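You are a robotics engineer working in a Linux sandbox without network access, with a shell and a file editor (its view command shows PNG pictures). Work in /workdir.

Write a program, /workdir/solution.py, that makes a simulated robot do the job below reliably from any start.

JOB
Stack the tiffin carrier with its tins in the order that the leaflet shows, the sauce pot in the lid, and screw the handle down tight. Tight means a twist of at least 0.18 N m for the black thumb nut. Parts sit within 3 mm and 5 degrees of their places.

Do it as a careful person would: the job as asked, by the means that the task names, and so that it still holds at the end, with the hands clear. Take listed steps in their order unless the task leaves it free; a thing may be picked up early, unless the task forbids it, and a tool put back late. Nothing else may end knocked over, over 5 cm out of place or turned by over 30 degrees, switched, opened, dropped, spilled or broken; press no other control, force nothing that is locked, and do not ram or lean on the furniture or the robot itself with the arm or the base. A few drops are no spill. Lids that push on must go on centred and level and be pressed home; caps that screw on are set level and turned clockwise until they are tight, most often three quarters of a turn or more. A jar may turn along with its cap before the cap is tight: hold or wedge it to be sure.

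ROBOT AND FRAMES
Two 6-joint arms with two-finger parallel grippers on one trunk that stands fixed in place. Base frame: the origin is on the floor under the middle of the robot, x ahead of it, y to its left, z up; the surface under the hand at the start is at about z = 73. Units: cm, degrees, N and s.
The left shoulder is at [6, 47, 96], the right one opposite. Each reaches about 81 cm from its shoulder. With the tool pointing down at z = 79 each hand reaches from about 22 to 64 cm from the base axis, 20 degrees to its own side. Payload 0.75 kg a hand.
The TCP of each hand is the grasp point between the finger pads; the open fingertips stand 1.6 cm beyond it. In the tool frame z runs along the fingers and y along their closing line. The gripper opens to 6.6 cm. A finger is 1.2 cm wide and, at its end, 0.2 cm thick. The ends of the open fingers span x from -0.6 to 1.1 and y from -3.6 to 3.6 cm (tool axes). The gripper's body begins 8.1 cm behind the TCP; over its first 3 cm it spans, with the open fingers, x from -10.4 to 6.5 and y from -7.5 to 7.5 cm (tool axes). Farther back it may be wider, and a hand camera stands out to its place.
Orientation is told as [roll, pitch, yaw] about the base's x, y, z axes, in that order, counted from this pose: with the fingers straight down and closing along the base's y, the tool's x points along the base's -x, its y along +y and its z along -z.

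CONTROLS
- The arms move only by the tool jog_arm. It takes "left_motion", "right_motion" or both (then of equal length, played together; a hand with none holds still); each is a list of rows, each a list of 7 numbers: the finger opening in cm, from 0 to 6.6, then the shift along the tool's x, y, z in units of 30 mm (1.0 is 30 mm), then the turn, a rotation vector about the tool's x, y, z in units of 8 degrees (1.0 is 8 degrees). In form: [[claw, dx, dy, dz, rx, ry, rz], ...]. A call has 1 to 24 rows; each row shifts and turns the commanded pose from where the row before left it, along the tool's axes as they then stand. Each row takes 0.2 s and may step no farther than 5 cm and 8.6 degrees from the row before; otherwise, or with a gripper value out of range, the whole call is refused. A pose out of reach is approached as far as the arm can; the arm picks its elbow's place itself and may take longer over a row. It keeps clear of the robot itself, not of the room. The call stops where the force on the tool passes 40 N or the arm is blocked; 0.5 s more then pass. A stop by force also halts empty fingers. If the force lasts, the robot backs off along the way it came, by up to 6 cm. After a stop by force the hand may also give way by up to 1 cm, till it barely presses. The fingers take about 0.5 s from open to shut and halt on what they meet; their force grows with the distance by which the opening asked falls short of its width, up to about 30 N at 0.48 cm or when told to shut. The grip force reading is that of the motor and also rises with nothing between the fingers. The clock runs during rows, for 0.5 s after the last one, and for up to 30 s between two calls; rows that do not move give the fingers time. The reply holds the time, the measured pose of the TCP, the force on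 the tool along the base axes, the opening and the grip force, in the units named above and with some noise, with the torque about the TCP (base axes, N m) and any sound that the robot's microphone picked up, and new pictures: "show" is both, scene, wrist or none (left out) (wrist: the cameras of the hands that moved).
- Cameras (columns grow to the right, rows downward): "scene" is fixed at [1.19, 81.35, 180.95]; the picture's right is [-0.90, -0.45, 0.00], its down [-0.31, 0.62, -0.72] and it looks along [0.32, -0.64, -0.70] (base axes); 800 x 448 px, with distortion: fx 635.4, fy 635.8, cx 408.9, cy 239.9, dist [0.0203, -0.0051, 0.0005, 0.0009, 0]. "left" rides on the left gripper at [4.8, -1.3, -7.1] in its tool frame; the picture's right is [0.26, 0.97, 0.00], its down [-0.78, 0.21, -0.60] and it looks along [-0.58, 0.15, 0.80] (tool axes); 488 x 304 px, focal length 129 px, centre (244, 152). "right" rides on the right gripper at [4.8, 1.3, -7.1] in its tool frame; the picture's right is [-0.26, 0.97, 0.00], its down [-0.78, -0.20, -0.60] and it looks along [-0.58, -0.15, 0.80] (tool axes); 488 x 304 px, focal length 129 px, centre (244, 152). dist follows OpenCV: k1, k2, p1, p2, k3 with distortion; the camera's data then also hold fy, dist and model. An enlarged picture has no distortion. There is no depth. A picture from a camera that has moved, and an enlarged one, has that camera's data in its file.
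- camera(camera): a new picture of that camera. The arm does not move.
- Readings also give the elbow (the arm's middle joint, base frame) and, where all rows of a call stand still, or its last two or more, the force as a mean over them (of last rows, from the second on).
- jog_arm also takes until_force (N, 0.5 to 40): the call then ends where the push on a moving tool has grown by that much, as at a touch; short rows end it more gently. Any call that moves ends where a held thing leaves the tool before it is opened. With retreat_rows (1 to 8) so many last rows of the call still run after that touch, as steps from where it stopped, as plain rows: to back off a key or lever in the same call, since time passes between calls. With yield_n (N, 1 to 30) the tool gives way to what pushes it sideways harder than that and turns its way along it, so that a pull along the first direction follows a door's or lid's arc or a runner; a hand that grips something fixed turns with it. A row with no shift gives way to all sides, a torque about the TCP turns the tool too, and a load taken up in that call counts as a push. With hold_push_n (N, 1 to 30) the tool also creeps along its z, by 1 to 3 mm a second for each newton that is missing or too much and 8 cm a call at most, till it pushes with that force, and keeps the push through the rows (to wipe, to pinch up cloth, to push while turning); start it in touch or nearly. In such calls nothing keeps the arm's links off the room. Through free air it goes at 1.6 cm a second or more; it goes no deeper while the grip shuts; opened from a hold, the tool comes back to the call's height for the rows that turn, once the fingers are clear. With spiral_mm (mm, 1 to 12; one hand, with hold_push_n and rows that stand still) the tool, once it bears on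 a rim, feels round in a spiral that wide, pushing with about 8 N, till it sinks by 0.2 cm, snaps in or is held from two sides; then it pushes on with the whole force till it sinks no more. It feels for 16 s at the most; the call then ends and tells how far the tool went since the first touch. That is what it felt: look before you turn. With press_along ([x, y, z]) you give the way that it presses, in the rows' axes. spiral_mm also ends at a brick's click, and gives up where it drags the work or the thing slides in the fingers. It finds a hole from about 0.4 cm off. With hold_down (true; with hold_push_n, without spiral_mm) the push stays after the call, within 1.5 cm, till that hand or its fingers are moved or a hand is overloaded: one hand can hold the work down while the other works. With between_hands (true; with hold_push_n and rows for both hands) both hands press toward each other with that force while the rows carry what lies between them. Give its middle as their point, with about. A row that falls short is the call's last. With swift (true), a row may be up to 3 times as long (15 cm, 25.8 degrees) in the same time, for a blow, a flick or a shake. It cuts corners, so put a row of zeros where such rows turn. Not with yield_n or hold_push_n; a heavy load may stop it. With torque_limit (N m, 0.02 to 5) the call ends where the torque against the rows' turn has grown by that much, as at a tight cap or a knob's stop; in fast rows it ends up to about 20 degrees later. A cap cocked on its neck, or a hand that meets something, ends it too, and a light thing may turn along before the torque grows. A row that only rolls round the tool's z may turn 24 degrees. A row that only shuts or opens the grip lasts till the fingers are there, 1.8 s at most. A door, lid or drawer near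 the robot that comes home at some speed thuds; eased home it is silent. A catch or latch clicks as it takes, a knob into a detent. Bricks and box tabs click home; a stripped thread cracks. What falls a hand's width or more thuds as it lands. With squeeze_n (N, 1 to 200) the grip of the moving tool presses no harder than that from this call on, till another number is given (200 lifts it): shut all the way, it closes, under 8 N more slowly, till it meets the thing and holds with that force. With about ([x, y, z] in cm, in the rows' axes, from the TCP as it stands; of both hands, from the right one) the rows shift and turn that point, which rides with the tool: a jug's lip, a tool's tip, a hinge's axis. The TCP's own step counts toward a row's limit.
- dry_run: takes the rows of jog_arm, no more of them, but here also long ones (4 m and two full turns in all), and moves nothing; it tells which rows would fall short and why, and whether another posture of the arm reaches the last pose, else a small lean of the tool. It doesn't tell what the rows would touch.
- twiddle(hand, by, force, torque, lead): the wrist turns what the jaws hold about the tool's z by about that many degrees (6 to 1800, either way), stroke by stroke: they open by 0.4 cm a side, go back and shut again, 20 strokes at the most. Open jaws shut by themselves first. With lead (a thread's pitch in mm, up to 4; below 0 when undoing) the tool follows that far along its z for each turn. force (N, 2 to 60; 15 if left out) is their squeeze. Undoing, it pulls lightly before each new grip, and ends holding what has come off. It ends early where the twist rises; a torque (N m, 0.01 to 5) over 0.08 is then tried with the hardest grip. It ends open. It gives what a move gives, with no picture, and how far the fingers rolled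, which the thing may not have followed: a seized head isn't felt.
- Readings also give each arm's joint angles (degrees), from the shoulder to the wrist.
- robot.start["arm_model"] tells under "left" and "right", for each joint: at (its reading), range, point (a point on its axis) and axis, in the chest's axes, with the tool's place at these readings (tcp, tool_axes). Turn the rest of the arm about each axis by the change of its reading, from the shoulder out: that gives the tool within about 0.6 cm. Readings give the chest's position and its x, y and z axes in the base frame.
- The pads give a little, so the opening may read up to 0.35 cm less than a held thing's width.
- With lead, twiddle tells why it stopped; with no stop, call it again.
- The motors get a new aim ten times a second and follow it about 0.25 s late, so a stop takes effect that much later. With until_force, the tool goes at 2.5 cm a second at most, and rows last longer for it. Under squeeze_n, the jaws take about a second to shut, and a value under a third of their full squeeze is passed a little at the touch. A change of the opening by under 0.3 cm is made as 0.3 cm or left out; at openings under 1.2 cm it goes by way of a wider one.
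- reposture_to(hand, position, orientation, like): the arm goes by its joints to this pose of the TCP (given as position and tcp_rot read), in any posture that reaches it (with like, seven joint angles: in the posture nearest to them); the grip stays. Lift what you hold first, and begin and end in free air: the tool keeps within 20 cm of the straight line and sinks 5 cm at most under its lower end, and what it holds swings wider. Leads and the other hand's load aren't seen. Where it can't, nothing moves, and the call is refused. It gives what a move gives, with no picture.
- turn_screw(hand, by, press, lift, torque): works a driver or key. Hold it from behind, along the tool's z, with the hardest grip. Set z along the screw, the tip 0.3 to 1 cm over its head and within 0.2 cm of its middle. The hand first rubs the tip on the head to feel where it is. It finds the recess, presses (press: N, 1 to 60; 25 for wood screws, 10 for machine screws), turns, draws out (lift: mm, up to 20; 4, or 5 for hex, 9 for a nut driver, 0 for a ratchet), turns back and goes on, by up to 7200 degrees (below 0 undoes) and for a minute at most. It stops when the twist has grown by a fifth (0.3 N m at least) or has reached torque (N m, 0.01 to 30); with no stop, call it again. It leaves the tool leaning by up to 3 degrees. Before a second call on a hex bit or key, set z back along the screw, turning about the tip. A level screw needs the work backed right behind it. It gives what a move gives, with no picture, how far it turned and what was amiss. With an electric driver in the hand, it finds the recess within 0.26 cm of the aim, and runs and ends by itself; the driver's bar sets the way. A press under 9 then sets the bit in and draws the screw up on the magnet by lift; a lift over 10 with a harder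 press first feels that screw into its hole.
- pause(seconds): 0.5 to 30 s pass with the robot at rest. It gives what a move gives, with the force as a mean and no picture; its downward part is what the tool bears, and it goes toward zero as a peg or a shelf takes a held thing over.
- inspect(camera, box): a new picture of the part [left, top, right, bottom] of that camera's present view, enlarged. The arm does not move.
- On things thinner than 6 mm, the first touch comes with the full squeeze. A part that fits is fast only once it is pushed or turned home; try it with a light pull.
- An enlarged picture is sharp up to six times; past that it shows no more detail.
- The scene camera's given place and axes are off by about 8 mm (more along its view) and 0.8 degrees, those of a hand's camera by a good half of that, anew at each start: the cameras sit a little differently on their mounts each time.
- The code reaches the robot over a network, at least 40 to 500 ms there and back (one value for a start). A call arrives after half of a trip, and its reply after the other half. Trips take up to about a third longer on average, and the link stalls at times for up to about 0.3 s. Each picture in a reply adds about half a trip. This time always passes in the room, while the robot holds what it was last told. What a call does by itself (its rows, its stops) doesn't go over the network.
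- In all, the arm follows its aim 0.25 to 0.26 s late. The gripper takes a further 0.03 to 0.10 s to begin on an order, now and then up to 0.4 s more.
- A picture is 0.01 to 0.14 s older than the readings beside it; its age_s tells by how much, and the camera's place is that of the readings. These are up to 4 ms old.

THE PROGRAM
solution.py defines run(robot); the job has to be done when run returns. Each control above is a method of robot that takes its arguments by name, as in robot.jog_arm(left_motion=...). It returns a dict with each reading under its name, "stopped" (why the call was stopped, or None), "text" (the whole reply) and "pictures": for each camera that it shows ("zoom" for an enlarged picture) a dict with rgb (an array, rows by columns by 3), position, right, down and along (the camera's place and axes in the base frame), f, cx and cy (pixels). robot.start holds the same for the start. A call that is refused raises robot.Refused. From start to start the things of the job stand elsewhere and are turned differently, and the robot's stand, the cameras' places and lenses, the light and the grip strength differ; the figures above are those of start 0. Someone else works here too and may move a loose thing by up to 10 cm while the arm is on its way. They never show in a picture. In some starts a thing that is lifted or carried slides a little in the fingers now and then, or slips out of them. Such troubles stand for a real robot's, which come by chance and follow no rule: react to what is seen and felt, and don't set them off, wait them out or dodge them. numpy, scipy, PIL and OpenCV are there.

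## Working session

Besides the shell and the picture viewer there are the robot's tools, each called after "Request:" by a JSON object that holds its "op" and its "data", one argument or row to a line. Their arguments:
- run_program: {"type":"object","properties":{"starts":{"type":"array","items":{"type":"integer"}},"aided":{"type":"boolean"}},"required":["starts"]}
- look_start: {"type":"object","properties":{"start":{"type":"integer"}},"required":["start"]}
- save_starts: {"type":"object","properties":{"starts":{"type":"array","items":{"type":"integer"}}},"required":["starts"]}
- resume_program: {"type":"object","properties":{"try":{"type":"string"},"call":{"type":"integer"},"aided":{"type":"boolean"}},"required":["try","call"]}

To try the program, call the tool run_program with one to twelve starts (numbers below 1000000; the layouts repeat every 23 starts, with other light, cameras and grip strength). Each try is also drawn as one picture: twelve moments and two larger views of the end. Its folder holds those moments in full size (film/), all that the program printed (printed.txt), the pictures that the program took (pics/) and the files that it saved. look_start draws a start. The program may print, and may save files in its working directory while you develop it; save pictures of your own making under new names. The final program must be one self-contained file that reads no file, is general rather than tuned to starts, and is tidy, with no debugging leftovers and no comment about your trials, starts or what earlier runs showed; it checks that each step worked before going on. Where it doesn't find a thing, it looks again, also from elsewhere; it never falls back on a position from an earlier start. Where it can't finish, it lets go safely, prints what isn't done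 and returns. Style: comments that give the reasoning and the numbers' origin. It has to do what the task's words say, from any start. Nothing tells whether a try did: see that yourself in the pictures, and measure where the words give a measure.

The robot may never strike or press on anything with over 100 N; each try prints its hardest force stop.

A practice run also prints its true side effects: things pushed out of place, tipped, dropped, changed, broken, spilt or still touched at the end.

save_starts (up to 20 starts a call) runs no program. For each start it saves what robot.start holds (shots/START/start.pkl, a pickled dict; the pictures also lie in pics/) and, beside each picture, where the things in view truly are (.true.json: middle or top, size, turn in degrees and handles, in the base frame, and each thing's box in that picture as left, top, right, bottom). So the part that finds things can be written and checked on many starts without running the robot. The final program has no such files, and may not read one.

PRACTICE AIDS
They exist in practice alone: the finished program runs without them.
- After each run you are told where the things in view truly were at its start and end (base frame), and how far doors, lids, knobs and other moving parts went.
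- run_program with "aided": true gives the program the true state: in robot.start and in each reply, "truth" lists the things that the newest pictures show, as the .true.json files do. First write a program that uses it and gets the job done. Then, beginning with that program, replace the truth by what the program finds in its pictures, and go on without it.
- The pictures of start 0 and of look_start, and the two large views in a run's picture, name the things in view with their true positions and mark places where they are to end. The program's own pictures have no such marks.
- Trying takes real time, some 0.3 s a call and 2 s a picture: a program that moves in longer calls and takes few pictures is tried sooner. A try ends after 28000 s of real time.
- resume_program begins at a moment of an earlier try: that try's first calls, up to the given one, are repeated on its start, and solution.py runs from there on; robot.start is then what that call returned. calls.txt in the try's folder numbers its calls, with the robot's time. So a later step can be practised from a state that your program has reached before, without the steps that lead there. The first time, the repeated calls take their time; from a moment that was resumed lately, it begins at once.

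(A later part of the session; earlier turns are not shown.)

```bash
cd /workdir && cat src/4_pictures.py src/5_world.py src/6_finding.py
```

```text
# ---------------------------------------------------------------------------
# Pictures, and fitting a shape to the edges in one
# ---------------------------------------------------------------------------

def camera_pose(data):
    u, _, v = np.linalg.svd(np.c_[data["right"], data["down"], data["along"]])
    pose = shift(*data["position"])
    pose[:3, :3] = u @ v
    return pose


class Picture:
    """A picture from a hand's camera, whole or enlarged."""

    def __init__(self, data, arm):
        self.rgb, self.f, self.arm, self.stance = data["rgb"], data["f"], arm, arm.stance
        self.centre = np.array([data["cx"], data["cy"]]) - .5
        self.read = camera_pose(data) @ inv(arm.mount)
        # The root evens out the grain between dark and bright parts.
        self.smooth = cv2.GaussianBlur(16 * np.sqrt(self.rgb.astype(np.float32) + 8), (0, 0), .8)
        self.free = self._beside_fingers(arm.gap)

    def _beside_fingers(self, gap):
        mask = np.zeros(self.rgb.shape[:2], np.uint8)
        for piece in fingers(gap):
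            corners = self.pixels(carry(inv(self.arm.lens()), piece))
            cv2.fillConvexPoly(mask, cv2.convexHull(corners.astype(np.int32)), 1)
        # A margin of 2.5 degrees covers what isn't known of the camera's mount.
        free = cv2.distanceTransform(1 - mask, cv2.DIST_L2, 3) > 2.5 * RAD * self.f
        free[:3] = free[-3:] = free[:, :3] = free[:, -3:] = False
        return free

    def tool(self):
        return self.arm.true(self.read) @ self.stance.pose

    def camera(self):
        return self.tool() @ self.arm.lens()

    def pose_of(self, thing):
        """Where a thing was when the picture was taken."""
        return self.tool() @ thing.place.pose if thing.place.hand is self.arm else thing.pose

    def pixels(self, points):
        """The pixels of points given in the camera's frame."""
        return self.centre + self.f * points[:, :2] / np.maximum(points[:, 2:], .1)

    def shows(self, points):
        height, width = self.free.shape
        u, v = np.clip(self.pixels(points), 0, [width - 1, height - 1]).astype(int).T
        return (points[:, 2] > 1) & self.free[v, u]

    def project(self, pose, points, directions):
        """Edge points in the camera's frame, their pixels and the edges' normals in the picture."""
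        points = carry(pose, points)
        pixels = self.pixels(points)
        along = self.pixels(points + .01 * directions @ pose[:3, :3].T) - pixels
        along /= np.linalg.norm(along, axis=1, keepdims=True) + 1e-12
        return points, pixels, np.c_[-along[:, 1], along[:, 0]]

    def nearest_edges(self, pixels, normals, reach):
        """How far along each normal an edge lies, preferring strong and near ones, and a weight for it."""
        steps = np.arange(-reach - 2, reach + 2.1, .5)
        profile = 0
        for aside in (-1.2, 0, 1.2):
            line = (pixels + aside * normals[:, ::-1] * [1, -1])[:, None] + steps[:, None] * normals[:, None]
            profile += cv2.remap(self.smooth, line.astype(np.float32), None, cv2.INTER_LINEAR,
                                 borderMode=cv2.BORDER_REPLICATE) / 3
        slope = np.linalg.norm(profile[:, 2:] - profile[:, :-2], axis=2)
        before, here, after, steps = slope[:, :-2], slope[:, 1:-1], slope[:, 2:], steps[2:-2]
        peak = (here >= before) & (here > after) & (here > 2.5)     # the grain gives slopes up to about 2
        best = (peak * here / (here + 12) * np.exp(-.5 * (steps / (.6 * reach)) ** 2)).argmax(1)
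        before, here, after, peak = (a[np.arange(len(best)), best] for a in (before, here, after, peak))
        offset = steps[best] + .25 * (before - after) / np.minimum(before - 2 * here + after, -1e-6)
        return np.where(peak, offset, reach), peak * here / (here + 10)

    def fit(self, solids, pose, spread, reach, hidden=None):
        """Moves a shape, at `pose` in the camera's frame, onto the edges within `reach` pixels of it."""
        eye = inv(pose)[:3, 3]
        nearest = min(solid.distance(eye[None])[0] for solid in solids)
        points, directions = outline(solids, eye, max(2.5 * nearest / self.f, .03),
                                     lambda p: self.shows(carry(pose, p)))
        if hidden and len(points):
            keep = ~hidden(points)
            points, directions = points[keep], directions[keep]
        # One point to three pixels, so that a far edge counts for no more than it shows.
        keep = np.unique(self.pixels(carry(pose, points)) // 3, axis=0, return_index=True)[1]
        points, directions = points[keep], directions[keep]
        if len(points) < 12:
            return None
        moved, prior = np.zeros(6), np.diag(1 / np.square(spread))
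        for limit in np.geomspace(max(reach, 2), 2, 4 + int(3 * np.log2(max(reach, 2) / 2))):
            pose = pose @ from_vector(step) if moved.any() else pose
            seen, pixels, normals = self.project(pose, points, directions)
            offsets, weights = self.nearest_edges(pixels, normals, limit)
            across = np.c_[normals, -(normals * seen[:, :2]).sum(1) / seen[:, 2]] * self.f / seen[:, 2:]
            across = across @ pose[:3, :3]
            slopes = np.c_[across, np.cross(points, across) * RAD]
            step = np.zeros(6)
            for scale in (limit / 2, limit / 3, limit / 5, limit / 5):
                # An edge is found to about half a pixel; strays count less.
                weighted = slopes.T * weights / (1 + ((offsets - slopes @ step) / scale) ** 2) / .5 ** 2
                step = np.linalg.solve(weighted @ slopes + prior, weighted @ offsets - prior @ moved)
            moved += step + 1e-12
        match = np.mean((np.abs(offsets - slopes @ step) < .8) & (weights > 0))
        return Fit(self, pose, weighted @ slopes, weighted @ offsets, step, match, points)


class Fit:
    """What one picture tells of a shape's pose: a quadratic cost round `pose` in the camera's frame."""

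    def __init__(self, picture, pose, information, pull, step, match, points):
        self.picture, self.pose, self.match, self.points = picture, pose, match, points
        self.information = information + 1e-3 * np.eye(6)
        self.best = np.linalg.solve(self.information, pull + 1e-3 * step)
        self.found = pose @ from_vector(step)


# ---------------------------------------------------------------------------
# The world: the things' poses and the arms' errors, adjusted together to all
# that the pictures have shown. The joint readings repeat to a tenth of a
# millimetre but are off by millimetres and degrees; the pictures tell by how much.
# ---------------------------------------------------------------------------

# How far a pose may be from its first guess: shifts in cm and turns in degrees, in its own axes.
FLAT = np.array([3, 3, .03, .15, .15, 20])      # on the board
LOOSE = np.array([3, 3, .6, 15, 15, 20])        # over its edge, or not yet known
HELD = np.array([.4, .4, .4, 5, 5, 5])          # in the fingers
STANCE = np.array([.03, .03, .03, .06, .06, .06])       # a tool, beyond what its arm's fifteen errors explain
BENT = np.array([.15, .15, .15, .6, .6, .6])        # the same under a load or a push


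def on_board(pose):
    return shift(z=BOARD_TOP - pose[2, 3]) @ upright(pose)


class Place:
    """A pose that holds for a while: where a thing stands, how it sits in a hand, or a tool's local error."""

    def __init__(self, pose, spread, hand=None, guess=None):
        self.pose, self.spread, self.hand = pose, np.asarray(spread, float), hand
        self.guess = pose if guess is None else guess


class Thing:
    def __init__(self, name, kind, place=None):
        self.name, self.kind, self.place, self.solids = name, kind, place, tuple(SHAPES[kind])
        self.top = kind, name.split()[0], shift()       # what shows from above: its kind, colour and pose

    @property
    def pose(self):
        hand = self.place.hand
        return hand.tool @ self.place.pose if hand else self.place.pose


class Sighting:
    """A fit, with the weight that is left once its shared errors are allowed for."""

    def __init__(self, fit, place):
        self.pose, self.best, self.place, self.trust = fit.pose, fit.best, place, 1.
        picture, hand = fit.picture, place.hand
        self.viewer = (picture.arm, picture.read, picture.stance)
        self.holder = hand and (hand, hand.read, hand.stance)
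        # The shapes hold to 0.15 mm. Blur shifts an outline by a quarter pixel, which reads as depth.
        ray = np.r_[inv(fit.pose)[:3, 3] - fit.points.mean(0), 0, 0, 0]
        size = np.sqrt(fit.points.var(0).sum())
        floor = np.diag([.015] * 3 + [.015 / size / RAD] * 3) ** 2
        floor += np.outer(ray, ray) * (ray @ ray) * (.25 / picture.f / size) ** 2
        self.information = np.linalg.inv(np.linalg.inv(fit.information) + floor)

    def linearise(self):
        """The misfit, and its slopes by all that it depends on."""
        arm, read, stance = self.viewer
        tool, pose = arm.true(read) @ stance.pose, self.place.pose
        movers = [(-1, arm, read, stance, tool)]
        if self.place.hand is arm:
            pose, movers = tool @ pose, []
        elif self.holder:
            hand, read, stance = self.holder
            movers.append((1, hand, read, stance, hand.true(read) @ stance.pose))
            pose = movers[1][-1] @ pose
        camera = tool @ arm.lens()
        slopes = {self.place: np.eye(6), arm: np.c_[np.zeros((6, 9)), -frame_twists(pose, camera)]}
        for sign, mover, read, stance, frame in movers:
            slopes.setdefault(mover, np.zeros((6, 15)))[:, :9] = sign * mover.error_twists(pose, read)
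            slopes[stance] = sign * frame_twists(pose, frame)
        return to_vector(inv(camera @ self.pose) @ pose) - self.best, slopes


class World:
    def __init__(self, arms):
        self.arms, self.things, self.board = arms, [], None
        self.sightings, self.lasting = [], None       # the first `lasting` sightings are kept for good

    def adjust(self, rounds=3):
        """Gauss-Newton over all errors and places; sightings that disagree with the rest lose weight."""
        for turn in range(rounds):
            terms = [s.linearise() for s in self.sightings]
            places = [p for p in dict.fromkeys(p for _, slopes in terms for p in slopes) if p not in self.arms]
            spreads = [a.SPREAD for a in self.arms] + [p.spread for p in places]
            ends = np.cumsum([len(spread) for spread in spreads])
            index = dict(zip(self.arms + places, np.split(np.arange(ends[-1]), ends[:-1])))
            off = np.concatenate([a.errors for a in self.arms] + [to_vector(inv(p.guess) @ p.pose) for p in places])
            matrix = np.diag(np.concatenate(spreads) ** -2.)
            pull = -matrix @ off
            for sighting, (misfit, slopes) in zip(self.sightings, terms):
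                if turn:
                    sighting.trust = 1 / (1 + misfit @ sighting.information @ misfit / 15)
                columns, slope = np.concatenate([index[p] for p in slopes]), np.hstack(list(slopes.values()))
                weighted = slope.T @ sighting.information * sighting.trust
                matrix[np.ix_(columns, columns)] += weighted @ slope
                pull[columns] -= weighted @ misfit
            step = np.linalg.solve(matrix, pull)
            for arm in self.arms:
                arm.errors += step[index[arm]]
            for place in places:
                place.pose = place.pose @ from_vector(step[index[place]])

    def fit(self, picture, thing, doubt, pose=None):
        """Fits a thing that is within `doubt` cm of its pose (or of `pose`); other things may hide it."""
        camera = picture.camera()
        pose = picture.pose_of(thing) if pose is None else pose
        others = [(inv(o.pose), o.solids) for o in self.things if o not in (thing, self.board)]
        others += [(inv(arm.tool), arm.blocks()) for arm in self.arms
                   if arm is not picture.arm and picture.stance is picture.arm.stance]

        def hidden(points):
            covered = np.zeros(len(points), bool)
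            for frame, solids in others:
                local, eye = carry(frame @ pose, points), carry(frame, camera[:3, 3])
                if bounds(solids).hides(local, eye, 0.).any():
                    for solid in solids:
                        covered |= solid.hides(local, eye, 0.)
            return covered

        spread = np.minimum(thing.place.spread + [0, 0, doubt, 2 * doubt, 2 * doubt, 0], np.repeat([1, 8], 3) * doubt)
        reach = min(doubt * picture.f / np.linalg.norm(camera[:3, 3] - pose[:3, 3]), 30)
        return picture.fit(thing.solids, inv(camera) @ pose, spread, reach, hidden)

    def trial(self, picture, thing, doubts, pose=None):
        """Fits ever more narrowly, without any effect on what is known."""
        for doubt in doubts:
            fit = self.fit(picture, thing, doubt, pose)
            if not fit:
                break
            pose = picture.camera() @ fit.found
        return fit

    def refine(self, pictures, things, doubts, least=.5):
        """Fits things in all pictures, ever more narrowly, and keeps the fits that match `least` of the outline."""
        if self.lasting:
            del self.sightings[self.lasting:-40]
        earlier = len(self.sightings)
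        for doubt in doubts:
            fits = [(self.fit(picture, thing, doubt), thing) for thing in things for picture in pictures]
            fits = [(fit, thing) for fit, thing in fits if fit and fit.match >= least]
            self.sightings[earlier:] = [Sighting(fit, thing.place) for fit, thing in fits]
            self.adjust()
        return [fit for fit, _ in fits]

    def inside(self, points):
        """How far within the board's edge points lie, seen from above."""
        return ([44, 17] - np.abs(carry(inv(self.board.pose), points)[..., :2])).min(-1)


# ---------------------------------------------------------------------------
# Finding things. The pictures are laid flat onto level planes; a thing is where
# its edges and its colours, each at its own height, agree with them.
# ---------------------------------------------------------------------------

CELL = .25
CORNER = np.array([10., -80.])          # the map spans what the arms can reach
MAP_SIZE = (288, 576)
BOARD_BLUE = np.array([100., 138., 175.])       # the board in neutral light, for the white balance
TIN_COLOURS = ("green", "red", "white", "yellow")


def paints(rgb):
    """How much each pixel of a white-balanced picture looks like each paint, from 0 to 1."""
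    r, g, b = np.moveaxis(rgb, -1, 0)
    top = np.maximum(np.maximum(r, g), b) + 10

    def above(value, level, width):
        return np.clip((value - level) / width + .5, 0, 1)

    bright = above(top, 105, 40)
    return {"blue": above((b - r) / top, .2, .1) * above((b - g) / top, .08, .08) * above(top, 60, 20),
            "green": above((g - np.maximum(r, b)) / top, .08, .12),
            "red": above((r - np.maximum(g, b)) / top, .25, .2) * above((b - g) / top, -.16, .12),
            "yellow": above((g - b) / top, .25, .2) * above((g - r) / top, -.33, .1) * above((r - g) / top, 0, .1),
            "white": (1 - above((top - np.minimum(np.minimum(r, g), b)) / top, .24, .14)) * bright,
            "black": 1 - bright}


def balance(pictures):
    """Gives each picture the colours it would have in neutral light, going by the blue board."""
    for arm in {p.arm for p in pictures}:
        own = np.vstack([p.rgb[p.free] for p in pictures if p.arm is arm]).astype(np.float32)
        blue = own[(own[:, 2] > 1.25 * own[:, 0]) & (own[:, 2] > 50)]
        if len(blue) < 500:
            raise Trouble("the board is not in view")
        arm.gain = (BOARD_BLUE / np.median(blue, axis=0)).astype(np.float32)


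class Map:
    """Some pictures, laid flat at any height and merged, the nearer view counting more."""

    def __init__(self, pictures):
        self.pictures, self.layers = pictures, {}

    def layer(self, z):
        if z not in self.layers:
            x, y = np.indices(MAP_SIZE).reshape(2, -1) * CELL + CORNER[:, None]
            total, sums = 1e-6, {}
            for picture in self.pictures:
                points = carry(inv(picture.camera()), np.c_[x, y, np.full_like(x, z)])
                lookup = picture.pixels(points).reshape(*MAP_SIZE, 2).astype(np.float32)
                weight = (picture.shows(points) * (30 / np.linalg.norm(points, axis=1)) ** 4).reshape(MAP_SIZE)
                flat = cv2.remap(picture.smooth, lookup, None, cv2.INTER_LINEAR)
                # Edges as complex numbers of twice their direction: both signs of a step add up, clutter cancels.
                edge = ((cv2.Sobel(flat, -1, 0, 1) + 1j * cv2.Sobel(flat, -1, 1, 0)) ** 2).sum(2) / 64
                fields = paints(cv2.remap(picture.rgb, lookup, None, cv2.INTER_LINEAR) * picture.arm.gain)
                fields["edge"] = edge / (np.abs(edge) + 5 ** 2)
                total = total + weight
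                sums = {key: sums.get(key, 0) + weight * field for key, field in fields.items()}
            self.layers[z] = {key: fft.fft2((value / total).astype(np.complex64)) for key, value in sums.items()}
        return self.layers[z]

    def match(self, marks):
        """For each cell, the weighted sum of the fields under marks (field, point, weight) set off from it."""
        total = 0
        for field, points, weights in marks:
            heights = np.round(points[:, 2] / .8) * .8 + TABLE_TOP
            for z in np.unique(heights):
                kernel = np.zeros(MAP_SIZE, np.complex64)
                cells = np.round(points[heights == z, :2] / CELL).astype(int)
                np.add.at(kernel, tuple(cells.T), weights[heights == z])
                total = total + self.layer(z)[field] * fft.fft2(kernel).conj()
        return fft.ifft2(total).real


def patch(x, y, z, inside=lambda x, y: True):
    return np.array([[a, b, z] for a in np.arange(*x, CELL) for b in np.arange(*y, CELL) if inside(a, b)])


def ring(inner, outer, z, x=0.):
    return patch((-outer, outer), (-outer, outer), z, lambda a, b: inner <= np.hypot(a, b) <= outer) + [x, 0, 0]


@functools.lru_cache(None)
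def looks(kind, colour):
    """The colours by which a part is known from above: (paint, points, weight)."""
    def both_ears(z):
        return np.vstack([ring(.5, .95, z, x) for x in RODS[:, 0]])

    if kind == "tin":
        return [(colour, both_ears(3.3), .7), (colour, ring(5.1, 5.45, 3.6), .3)]
    return {"lid": [("green", ring(0, 5.2, .4), .7), ("green", both_ears(.9), .3)],
            "frame": [("white", ring(0, 5.2, .8), .7), ("white", both_ears(.8), .3), ("white", ring(6.3, 7, .8), -.5)],
            "pot": [("white", ring(0, 1.9, 2.7), .6)],
            "handle": [("black", patch((-2.75, 2.8), (-.5, .6), 4.6), .7), ("white", both_ears(.4), .3)],
            "nut": [("black", ring(.4, 1., 1.3), 1.), ("black", ring(2., 2.6, 1.3), -1.)]}[kind]


def search(chart, kind, colour=None, rest=np.eye(4)):
    """The best score of a part in each cell of the map, and the heading that gives it."""
    rest = shift(z=BOARD_TOP - TABLE_TOP) @ rest
    points, directions = outline(SHAPES[kind], carry(inv(rest), [0, 0, 1e3]), CELL,
                                 lambda p: p[:, 2] < 6)     # the rods' tips are too small to count
    best, headings = np.full(MAP_SIZE, -9.), np.zeros(MAP_SIZE)
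    for angle in [0] if kind in ("pot", "nut") else range(0, 180, 4):
        pose = turn_z(angle) @ rest
        along = directions @ pose[:3, :3].T
        marks = [("edge", carry(pose, points), -(along[:, 0] + 1j * along[:, 1]) ** 2 / len(points))]
        marks += [(paint, carry(pose, where), np.full(len(where), weight / len(where)))
                  for paint, where, weight in looks(kind, colour)]
        score = chart.match(marks)
        headings[score > best] = angle
        best = np.maximum(best, score)
    return best, headings


def find_board(pictures):
    chart = Map(pictures)
    blue = fft.ifft2(chart.layer(BOARD_TOP)["blue"]).real > .5
    blue = cv2.morphologyEx(blue.astype(np.uint8), cv2.MORPH_OPEN, np.ones((7, 7), np.uint8))
    if blue.sum() * CELL ** 2 < 1000:       # a third of its area
        raise Trouble("the board is not in view")
    centre, (width, length), angle = cv2.minAreaRect(np.argwhere(blue).astype(np.float32))
    return shift(*(CORNER + CELL * np.array(centre)), TABLE_TOP) @ turn_z(angle + 90 * (length > width))


def board_only(picture):
    """The picture with nothing left in it but the board's silhouette, so that no other edge can be taken for it."""
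    blue = (paints(picture.rgb * picture.arm.gain)["blue"] > .5) & picture.free
    blue = cv2.morphologyEx(blue.astype(np.uint8), cv2.MORPH_OPEN, np.ones((5, 5), np.uint8))
    plain = copy.copy(picture)
    plain.smooth = np.zeros_like(picture.smooth)
    if blue.any():
        cv2.fillConvexPoly(plain.smooth, cv2.convexHull(cv2.findNonZero(blue)), (99, 99, 99))
    plain.smooth = cv2.GaussianBlur(plain.smooth, (0, 0), 1.5)
    return plain
```

```bash
cd /workdir && cat src/7_arm.py src/8_room.py src/9a_scout.py
```

```text
# ---------------------------------------------------------------------------
# Moving an arm
# ---------------------------------------------------------------------------

OPEN = 6.6
# Friction holds each joint until its command is this far ahead (degrees, measured on the arms).
PLAY = np.array([.15, .8, .35, .18, .22, .15])


class Stopped(Trouble):
    """The robot ended a move early."""


def between(a, b, step, turn):
    """Poses from a (left out) to b on a straight line, `step` cm and `turn` degrees apart at the most."""
    way = to_vector(inv(a) @ b)
    count = int(max(np.linalg.norm(way[:3]) / step, np.linalg.norm(way[3:]) / turn)) + 1
    return [a @ from_vector(way * i / count) for i in range(1, count + 1)]


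class Arm(Linkage):
    """One arm. `read` is its reading, `aim` its command, and `tool` where it really is."""

    def __init__(self, robot, name):
        self.robot, self.name, self.side = robot, name, 1 if name == "right" else -1
        start = robot.start
        self.read = shift()
        self.note(start)
        self.aim, self.claw, self.gain = self.read, self.gap, np.ones(3, np.float32)
        self.play, self.synced = np.zeros(6), False
        super().__init__(np.add(start["chest position"], start["arm_model"][name]["point"][1]),
                         inv(self.read) @ camera_pose(start["pictures"][name]))
        self.parked = self.forward([30 * self.side, -30, 110, 0, 100, 0])       # high up, near its shoulder

    def note(self, reply):
        before, self.read = self.read, shift(*reply[self.name + "_position"])
        self.read[:3, :3] = Rotation.from_euler("xyz", reply[self.name + "_tcp_rot"], degrees=True).as_matrix()
        self.read = self.read @ DOWN
        self.gap, self.force = reply[self.name + "_finger_gap"], np.array(reply[self.name + "_ft_force"])
        self.reply = reply
        # The tool's local error outlasts small moves.
        if (np.abs(to_vector(inv(before) @ self.read)) > [6, 6, 6, 12, 12, 12]).any():
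            self.stance = Place(shift(), STANCE)

    @property
    def tool(self):
        return self.true(self.read) @ self.stance.pose

    def blocks(self, gap=None):
        return hand_blocks(round(self.gap if gap is None else gap, 1), self.side)

    def send(self, aims, **options):
        """Commands a row for each pose, or more where it would pass a row's limits of 5 cm and 8.6 degrees."""
        aims = [pose for a, b in zip([self.aim] + aims, aims) for pose in between(a, b, 4.8, 8.4)]
        for first in range(0, len(aims), 24):
            path, sag = [self.aim] + aims[first:first + 24], self.sag()
            rows = [[self.claw, *(to_vector(inv(a) @ b) / [3, 3, 3, 8, 8, 8]).tolist()] for a, b in zip(path, path[1:])]
            self.note(self.robot.jog_arm(**{self.name + "_motion": rows}, **options))
            self.aim = path[-1]
            for step in np.diff([self.joints(pose) for pose in path], axis=0):
                self.play = np.clip(self.play + step, -PLAY, PLAY)
            if self.reply["stopped"]:
                self.guess_aim(sag)
                raise Stopped(f"the {self.name} arm stopped: {self.reply['stopped']}")

    def sag(self):
        """How far the joints' commands are ahead of them on account of the weight that they bear."""
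        return self.joints(self.aim) - self.play - self.joints(self.read)

    def guess_aim(self, sag):
        """After a call that chose its own end, the command is known only roughly."""
        self.aim, self.play, self.synced = self.forward(self.joints(self.read) + sag), np.zeros(6), False

    def sync(self):
        """Rows are steps from a command that no reading tells. A move by joints sets it to a known pose."""
        if not self.synced:
            angles = Rotation.from_matrix((self.aim @ DOWN)[:3, :3]).as_euler("xyz", degrees=True)
            self.note(self.robot.reposture_to(hand=self.name, position=self.aim[:3, 3].tolist(),
                                              orientation=angles.tolist()))
            self.synced = True

    def follow(self, angles, **options):
        """Goes through joint readings. The command leads each joint by its sag and, while it turns, its play."""
        way = np.clip(np.diff([self.joints(self.read), *angles], axis=0) / .06, -1, 1)
        self.send([self.forward(q) for q in angles + way * PLAY + self.sag()], **options)

    def move(self, goal, step=1., **options):
        poses = between(self.read, self.as_read(goal @ inv(self.stance.pose)), step, min(4 * step, 6))
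        self.follow([self.joints(pose) for pose in poses], **options)

    def nudge(self, turns):
        """Turns some joints a little, and leaves the others at rest in the middle of their play."""
        self.follow([self.joints(self.read) + turns])

    def miss(self, goal, at=np.eye(4)):
        """How far a frame `at` on the tool is from where `goal` wants it: a shift and a turn, in the base's axes."""
        now, wanted = self.tool @ at, goal @ at
        return np.r_[wanted[:3, 3] - now[:3, 3], to_vector(wanted @ inv(now))[3:]]

    def settle(self, goal, within=.15, tries=5, step=1.):
        """Moves, and moves again by what friction and sag have left over."""
        for _ in range(tries):
            self.move(goal, step)
            miss = self.miss(goal)
            if np.linalg.norm(miss[:3]) < within and np.linalg.norm(miss[3:]) < 5 * within:
                break
        return np.linalg.norm(miss[:3])

    def trim(self, goal, points, within, tries=12):
        """Brings points on the tool over their places at `goal`, by the wrist alone; returns the worst miss.

        The joints stick and slip by some tenths of a degree, which is least harm at the wrist.
        Each try lands anew, and a joint that is near enough is left alone.
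        """
        for attempt in range(tries + 1):
            now = carry(self.tool, points)
            miss = (carry(goal, points) - now)[:, :2]
            worst = np.linalg.norm(miss, axis=1).max()
            if worst < within * (1 + attempt / tries) or attempt == tries:
                return worst
            _, pivots, axes = self.chain(self.joints(self.read))
            effect = np.array([np.cross(axes[j], now - pivots[j])[:, :2].ravel() * RAD for j in (3, 4, 5)]).T
            turns = np.linalg.solve(effect.T @ effect + 1e-4 * np.eye(3), effect.T @ miss.ravel())
            size = np.abs(effect * turns).max(0)
            self.nudge(np.r_[0, 0, 0, turns * (size >= min(.6 * within, size.max()))])

    def grip(self, opening, **options):
        self.claw = float(opening)
        self.send([self.aim] * 3, **options)

    def develop(self, data):
        """A picture also tells the newest reading: the arm creeps on for a second after a move."""
        picture = Picture(data, self)
        self.read = picture.read
        return picture

    def picture(self):
        return self.develop(self.robot.camera(camera=self.name)["pictures"][self.name])

    def zoom(self, whole, point, radius):
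        """An enlarged picture of what lies within `radius` cm of a point, or None if that is out of view."""
        point = carry(inv(whole.camera()), [point])
        size = np.array(whole.rgb.shape[1::-1])
        middle = whole.pixels(point)[0]
        if point[0, 2] < 1 or (middle < 0).any() or (middle > size).any():
            return None
        # Away from the picture's middle the wide lens stretches things by 1 / cos^2 of the angle.
        pixels = radius * whole.f * np.linalg.norm(point) / point[0, 2] ** 2
        half = size / 2 * np.clip(2 * pixels / size[1], 1 / 6, 1)
        middle = np.clip(middle, half, size - half)
        reply = self.robot.inspect(camera=self.name, box=np.r_[middle - half, middle + half].tolist())
        return self.develop(reply["pictures"]["zoom"])


# ---------------------------------------------------------------------------
# Keeping clear: the room between a hand, its load and everything else
# ---------------------------------------------------------------------------

def gap_to(solids, pose, cloud):
    """The least distance from a shape at `pose` to a cloud of points; 5 cm stands for any more."""
    local = carry(inv(pose), cloud)
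    local = local[bounds(solids).distance(local) < 5]
    if not len(local):
        return 5.
    return min(5., *(solid.distance(local).min() for solid in solids))


class Room:
    """The surroundings, less the things that a move is meant to touch, with shapes (solids, pose) added."""

    def __init__(self, world, *left_out, added=()):
        self.board = world.board.pose[:3, 3]
        shapes = [(t.solids, t.pose) for t in world.things if t not in (world.board, *left_out)]
        self.cloud = np.vstack([carry(pose, skin(solids)) for solids, pose in [*shapes, *added]])

    def furniture(self, points):
        """The least distance from points to the furniture.

        The leaflet, 27 high and 42 wide, stands 2 cm or more behind the board and leans back by
        30 degrees. A wall rises 13 cm beyond the board's right end and a fridge 20 beyond its left.
        The robot's stand is 83 high and ends at x = 20.
        """
        x, y, z = (points - self.board).T
        leaflet = np.maximum(np.maximum((19 - x) * .87 + z * .5, np.abs(y) - 27), z - 28)
        stand = np.maximum(points[:, 0] - 20, points[:, 2] - 84)
        return min(leaflet.min(), stand.min(), 57 + y.min(), 64 - y.max())

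    def around(self, arm, tool, gap=None, load=None):
        """The room round a hand at `tool`, and round its load, which is (solids, pose in the hand)."""
        blocks = arm.blocks(gap)
        points = carry(tool, corners(blocks))
        # The fingertips have to come close to the board; the body behind them doesn't.
        body = points[corners(blocks)[:, 2] < -2, 2].min() - BOARD_TOP
        room = min(gap_to(blocks, tool, self.cloud), self.furniture(points), body)
        _, _, elbow, wrist, _, _ = arm.chain(arm.joints(tool))[1]
        along = np.clip((self.cloud - elbow) @ (wrist - elbow) / FOREARM ** 2, 0, 1)
        room = min(room, np.linalg.norm(self.cloud - elbow - np.outer(along, wrist - elbow), axis=1).min() - 3.5)
        return min(room, self.round_thing(load[0], tool @ load[1])) if load else room

    def round_thing(self, solids, pose):
        return min(gap_to(solids, pose, self.cloud), self.furniture(carry(pose, skin(solids))))


def sweep(arm, a, b):
    """Poses from a to b. The wrist moves as the first three joints would move it, and the
    tool turns about the vertical, the way round that its last joint allows: a level load stays level."""
    qa, qb = arm.joints(a), arm.joints(b)
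    spin = (qb - qa) @ [1, 0, 0, 0, 0, -1]
    rest = np.r_[0, 0, 0, to_vector(inv(a) @ turn_z(-spin) @ b)[3:]]
    for count in itertools.count(int(max(abs(spin) / 7, np.abs(qb - qa)[:3].max() / 4)) + 1, 3):
        poses = [a]
        for t in np.arange(1, count + 1) / count:
            pose = turn_z(t * spin) @ a @ from_vector(t * rest)
            pose[:3, 3] = arm.chain(qa + t * (qb - qa))[1][3]
            poses.append(pose @ shift(z=HAND))
        steps = np.abs([to_vector(inv(p) @ q) for p, q in zip(poses, poses[1:])])
        if np.linalg.norm(steps[:, :3], axis=1).max() < 2.5 and np.linalg.norm(steps[:, 3:], axis=1).max() < 7.5:
            return poses[1:]


def lifted(arm, tool, z):
    """The pose raised to height z, and drawn toward the shoulder as far as reach asks."""
    pose = shift(z=max(z - tool[2, 3], 0)) @ tool
    wrist = carry(pose, [0, 0, -HAND]) - arm.shoulder
    out = np.hypot(*wrist[:2])
    limit = np.sqrt(max(59.6 ** 2 - wrist[2] ** 2, 0))      # the straight arm spans 60.6
    return shift(*(wrist[:2] / out * min(limit - out, 0))) @ pose


SIDESTEPS = [shift()] + [turn_z(a) @ shift(d) @ turn_z(-a) for d in (4, 9, 15) for a in range(0, 360, 45)]
# 2.5 cm covers the sag and the lag of an arm on the move.
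BERTH = 2.5


def route(arm, start, goal, room, load=None):
    """The lowest clear way between two readings, so that what slips falls least far; None if there is none."""
    def space(pose):
        return room.around(arm, arm.true(pose), load=load) if arm.slack(pose) > -4 else -9.

    def clear(poses, needed):
        return all(space(pose) >= needed for pose in poses[len(poses) // 2:] + poses[:len(poses) // 2])

    def exits(end, z):
        """Roomy poses at height z to which the tool can rise from an end, coming no nearer to things than it is."""
        tops = (lifted(arm, step @ end, z) for step in SIDESTEPS)
        needed = min(space(end) - .4, 1.5)
        return list(itertools.islice((top for top in tops if space(top) >= BERTH
                                      and clear(sweep(arm, end, top), needed)), 3))

    for z in TABLE_TOP + np.array([6, 10, 14, 19, 24, 28, 33]):
        for detour, a, b in itertools.product((0, .25), exits(start, z), exits(goal, z)):
            across = sweep(arm, a, b)
            if detour:
                middle = across[len(across) // 2]
                middle = shift(*(arm.shoulder - middle[:3, 3])[:2] * detour) @ middle
                across = sweep(arm, a, middle) + sweep(arm, middle, b)
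            if clear(across, BERTH - .3):
                # Each leg ends with a pause, or the lagging arm would cut the corner.
                return sweep(arm, start, a) + [a] + across + [b] + sweep(arm, b, goal)
    return None


# ---------------------------------------------------------------------------
# Looking round
# ---------------------------------------------------------------------------

# Views of the right arm that cover its half of the table from above the rods, with the wrist
# turned enough to tell its errors apart: the TCP's place, its heading, and leans ahead and aside.
VIEWS = [((31, -39, 103), 0, 0, 0), ((51, -39, 103), 0, 8, 0), ((44, -30, 102), 100, 0, 12),
         ((50, -17, 103), 15, 15, 0), ((46, -13, 103), 15, 52, 0), ((33, -13, 103), 0, 0, -8),
         ((42, -26, 102), -75, 0, -10)]
PARTS = [(colour + " tin", "tin") for colour in TIN_COLOURS] + [
    ("lid", "lid"), ("frame", "frame"), ("pot", "pot"), ("handle", "handle"), ("nut 1", "nut"), ("nut 2", "nut")]
GRID = np.dstack([*(np.indices(MAP_SIZE) * CELL + CORNER[:, None, None]), np.full(MAP_SIZE, BOARD_TOP)])
PADS = shift(.2, 0, 1.)         # the middle of the fingertips' hold, in the tool's frame
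# How a held thing may have swung or slid there, in steps that one fit can bridge.
SLIPS = [shift(), turn_x(4), turn_x(-4), shift(z=.6), shift(x=.6), shift(x=-.6)] + [
    turn(sign * angle) for angle in (3, 8, 16, 24) for turn in (turn_y, turn_z) for sign in (1, -1)]


class Lost(Trouble):
    """A thing is not where it was believed to be."""

    def __init__(self, thing):
        super().__init__(f"the {thing.name} is not where it was")
        self.thing = thing


def view_pose(arm, place, yaw, ahead, aside):
    return (shift(*np.multiply(place, [1, arm.side, 1])) @ turn_z(arm.side * yaw) @ turn_y(-ahead)
            @ turn_x(arm.side * aside) @ DOWN)


def feet(thing, pose):
    """Points that must be on the board for a thing to stand flat on it."""
    return carry(pose, RODS if thing.kind == "handle" else np.zeros((1, 3)))


def moved_by(thing, pose):
    """How far another pose would take a thing, seen from above; round things have no heading."""
    points = RODS * (thing.kind not in ("pot", "nut"))
    return np.linalg.norm((carry(pose, points) - carry(thing.pose, points))[:, :2], axis=1).max()


class Scout:
    """Finds the things and keeps track of them."""

    def __init__(self, robot):
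        self.left, self.right = self.arms = [Arm(robot, "left"), Arm(robot, "right")]
        self.world = World(self.arms)
        self.part = {name: Thing(name, kind) for name, kind in PARTS}
        self.frame = self.part["frame"]

    def load(self, arm):
        return next((thing for thing in self.world.things if thing.place.hand is arm), None)

    def other(self, arm):
        return self.left if arm is self.right else self.right

    def travel(self, arm, goal):
        """Takes a hand, with its load, to about a pose, clear of everything."""
        thing, other = self.load(arm), self.other(arm)
        room = Room(self.world, thing, added=[(other.blocks(), other.tool)])
        arm.sync()
        poses = route(arm, arm.read, arm.as_read(goal), room, thing and (thing.solids, thing.place.pose))
        if poses is None:
            raise Trouble(f"the {arm.name} hand finds no clear way")
        arm.follow([arm.joints(pose) for pose in poses])

    def park(self, arm):
        if np.linalg.norm(arm.miss(arm.parked)[:3]) > 5:
            self.travel(arm, arm.true(arm.parked))

    def survey(self):
        for arm in self.arms:
            # Tipping the shoulder back lifts the hand, also from the edge of its reach.
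            arm.send(sweep(arm, arm.aim, arm.forward(arm.joints(arm.aim) + [0, -10, 0, 0, 5, 0])))
        pictures = []
        for arm in (self.right, self.left):
            arm.send(sweep(arm, arm.aim, arm.parked))
            arm.sync()
        for arm in self.arms:
            for view in VIEWS:
                arm.send(sweep(arm, arm.aim, view_pose(arm, *view)))
                pictures.append(arm.picture())
            arm.send(sweep(arm, arm.aim, arm.parked))
        self.calibrate(pictures)
        chart = Map(pictures)
        missing = [thing for thing in self.part.values() if not self.find(thing, chart)]
        self.world.lasting = len(self.world.sightings)
        for thing in missing:
            self.seek(thing)

    def calibrate(self, pictures):
        """The board's straight edges, seen in many postures, give the arms' errors."""
        world = self.world
        balance(pictures)
        world.board = Thing("board", "board", Place(find_board(pictures), [3, 3, .01, .02, .02, 3]))
        world.things.append(world.board)
        world.refine([board_only(picture) for picture in pictures], [world.board], (6, 6, 3), .25)
        world.sightings.clear()
        if len(world.refine(pictures, [world.board], (1.5, .7), .25)) < len(pictures) / 2:
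            raise Trouble("the board's edges don't match the pictures")

    def stand(self, thing, pose):
        """Gives a thing a new place; away from the board's edge it stands flat."""
        if self.world.inside(feet(thing, pose)).min() > .8 and tilt(pose) < 5 and abs(pose[2, 3] - BOARD_TOP) < 1:
            thing.place = Place(on_board(pose), FLAT)
        else:
            thing.place = Place(pose, LOOSE)

    def find(self, thing, chart):
        """Searches a map for a thing, where nothing else is known to be."""
        world = self.world
        if thing in world.things:
            world.things.remove(thing)
        score, headings = search(chart, *thing.top)
        free = world.inside(GRID) > -13
        for other in world.things:
            if other is not world.board and not other.place.hand:
                taken = {"nut": 2.2, "pot": 3, "handle": 1.5}.get(other.kind, 5.5)
                free &= np.linalg.norm(GRID[..., :2] - other.pose[:2, 3], axis=2) > taken
        cell = np.unravel_index(np.where(free, score, -9).argmax(), MAP_SIZE)
        if score[cell] < .75:
            debug("not found", thing.name, score[cell])
            return False
        # Of the two headings that look alike, keep to the one that the thing had.
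        flipped = bool(thing.place) and np.cos((headings[cell] - heading(thing.pose)) * RAD) < 0
        thing.place = Place(shift(*GRID[cell]) @ turn_z(headings[cell] + 180 * flipped), LOOSE)
        world.refine(chart.pictures, [thing], (1.2, .8), .4)
        rough = thing.place
        self.stand(thing, thing.pose)
        world.sightings = [sighting for sighting in world.sightings if sighting.place is not rough]
        matches = [fit.match for fit in world.refine(chart.pictures, [thing], (.5,), .4)]
        debug("found", thing.name, score[cell], pp(thing.pose), np.array(matches))
        if max(matches, default=0) < .7:
            return False
        world.things.append(thing)
        return True

    def seek(self, thing):
        """Looks for a thing from one view after another, beginning where it was last seen."""
        last = thing.pose if thing.place else self.world.board.pose
        if thing in self.world.things:
            self.world.things.remove(thing)
        views = [(arm, view_pose(arm, *view)) for arm in self.arms if not self.load(arm) for view in VIEWS]
        pictures = []
        for arm, view in sorted(views, key=lambda item: apart(item[1], last)):
            if not self.load(self.other(arm)):
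                self.park(self.other(arm))
            self.travel(arm, view)
            pictures.append(arm.picture())
            if self.find(thing, Map(pictures)):
                return
        raise Trouble(f"the {thing.name} is not to be seen")

    def confirm(self, thing, pictures):
        """Measures a standing thing anew. False if it was moved; it has then been found again."""
        fits = [fit for picture in pictures if (fit := self.world.trial(picture, thing, (1., .4)))]
        best = max(fits, key=lambda fit: fit.match, default=None)
        if best and best.match > .72:
            found = best.picture.camera() @ best.found
            moved = moved_by(thing, found)
            if moved > .3:
                self.stand(thing, found)
            self.world.refine(pictures, [thing], (.4,))
            debug("confirm", thing.name, best.match, "moved", moved, pp(thing.pose))
            return moved < 1.5
        debug("confirm failed", thing.name, best and best.match)
        if not self.find(thing, Map(pictures)):
            raise Lost(thing)
        return False

    def track(self, thing, picture):
        """Measures how a held thing sits in the fingers, in a picture from that hand."""
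        hand, fits = thing.place.hand, []
        for slip in SLIPS:
            fit = self.world.trial(picture, thing, (.5, .2), hand.tool @ PADS @ slip @ inv(PADS) @ thing.place.pose)
            fits += [fit] if fit else []
            if fit and fit.match > .92:
                break
        best = max(fits, key=lambda fit: fit.match, default=None)
        if not best or best.match < .5:
            raise Lost(thing)
        before = thing.place.pose
        thing.place = Place(hand.lens() @ best.found, HELD, hand)
        self.world.sightings.append(Sighting(best, thing.place))
        debug("track", thing.name, best.match, len(fits), to_vector(inv(PADS) @ thing.place.pose @ inv(before) @ PADS))
```

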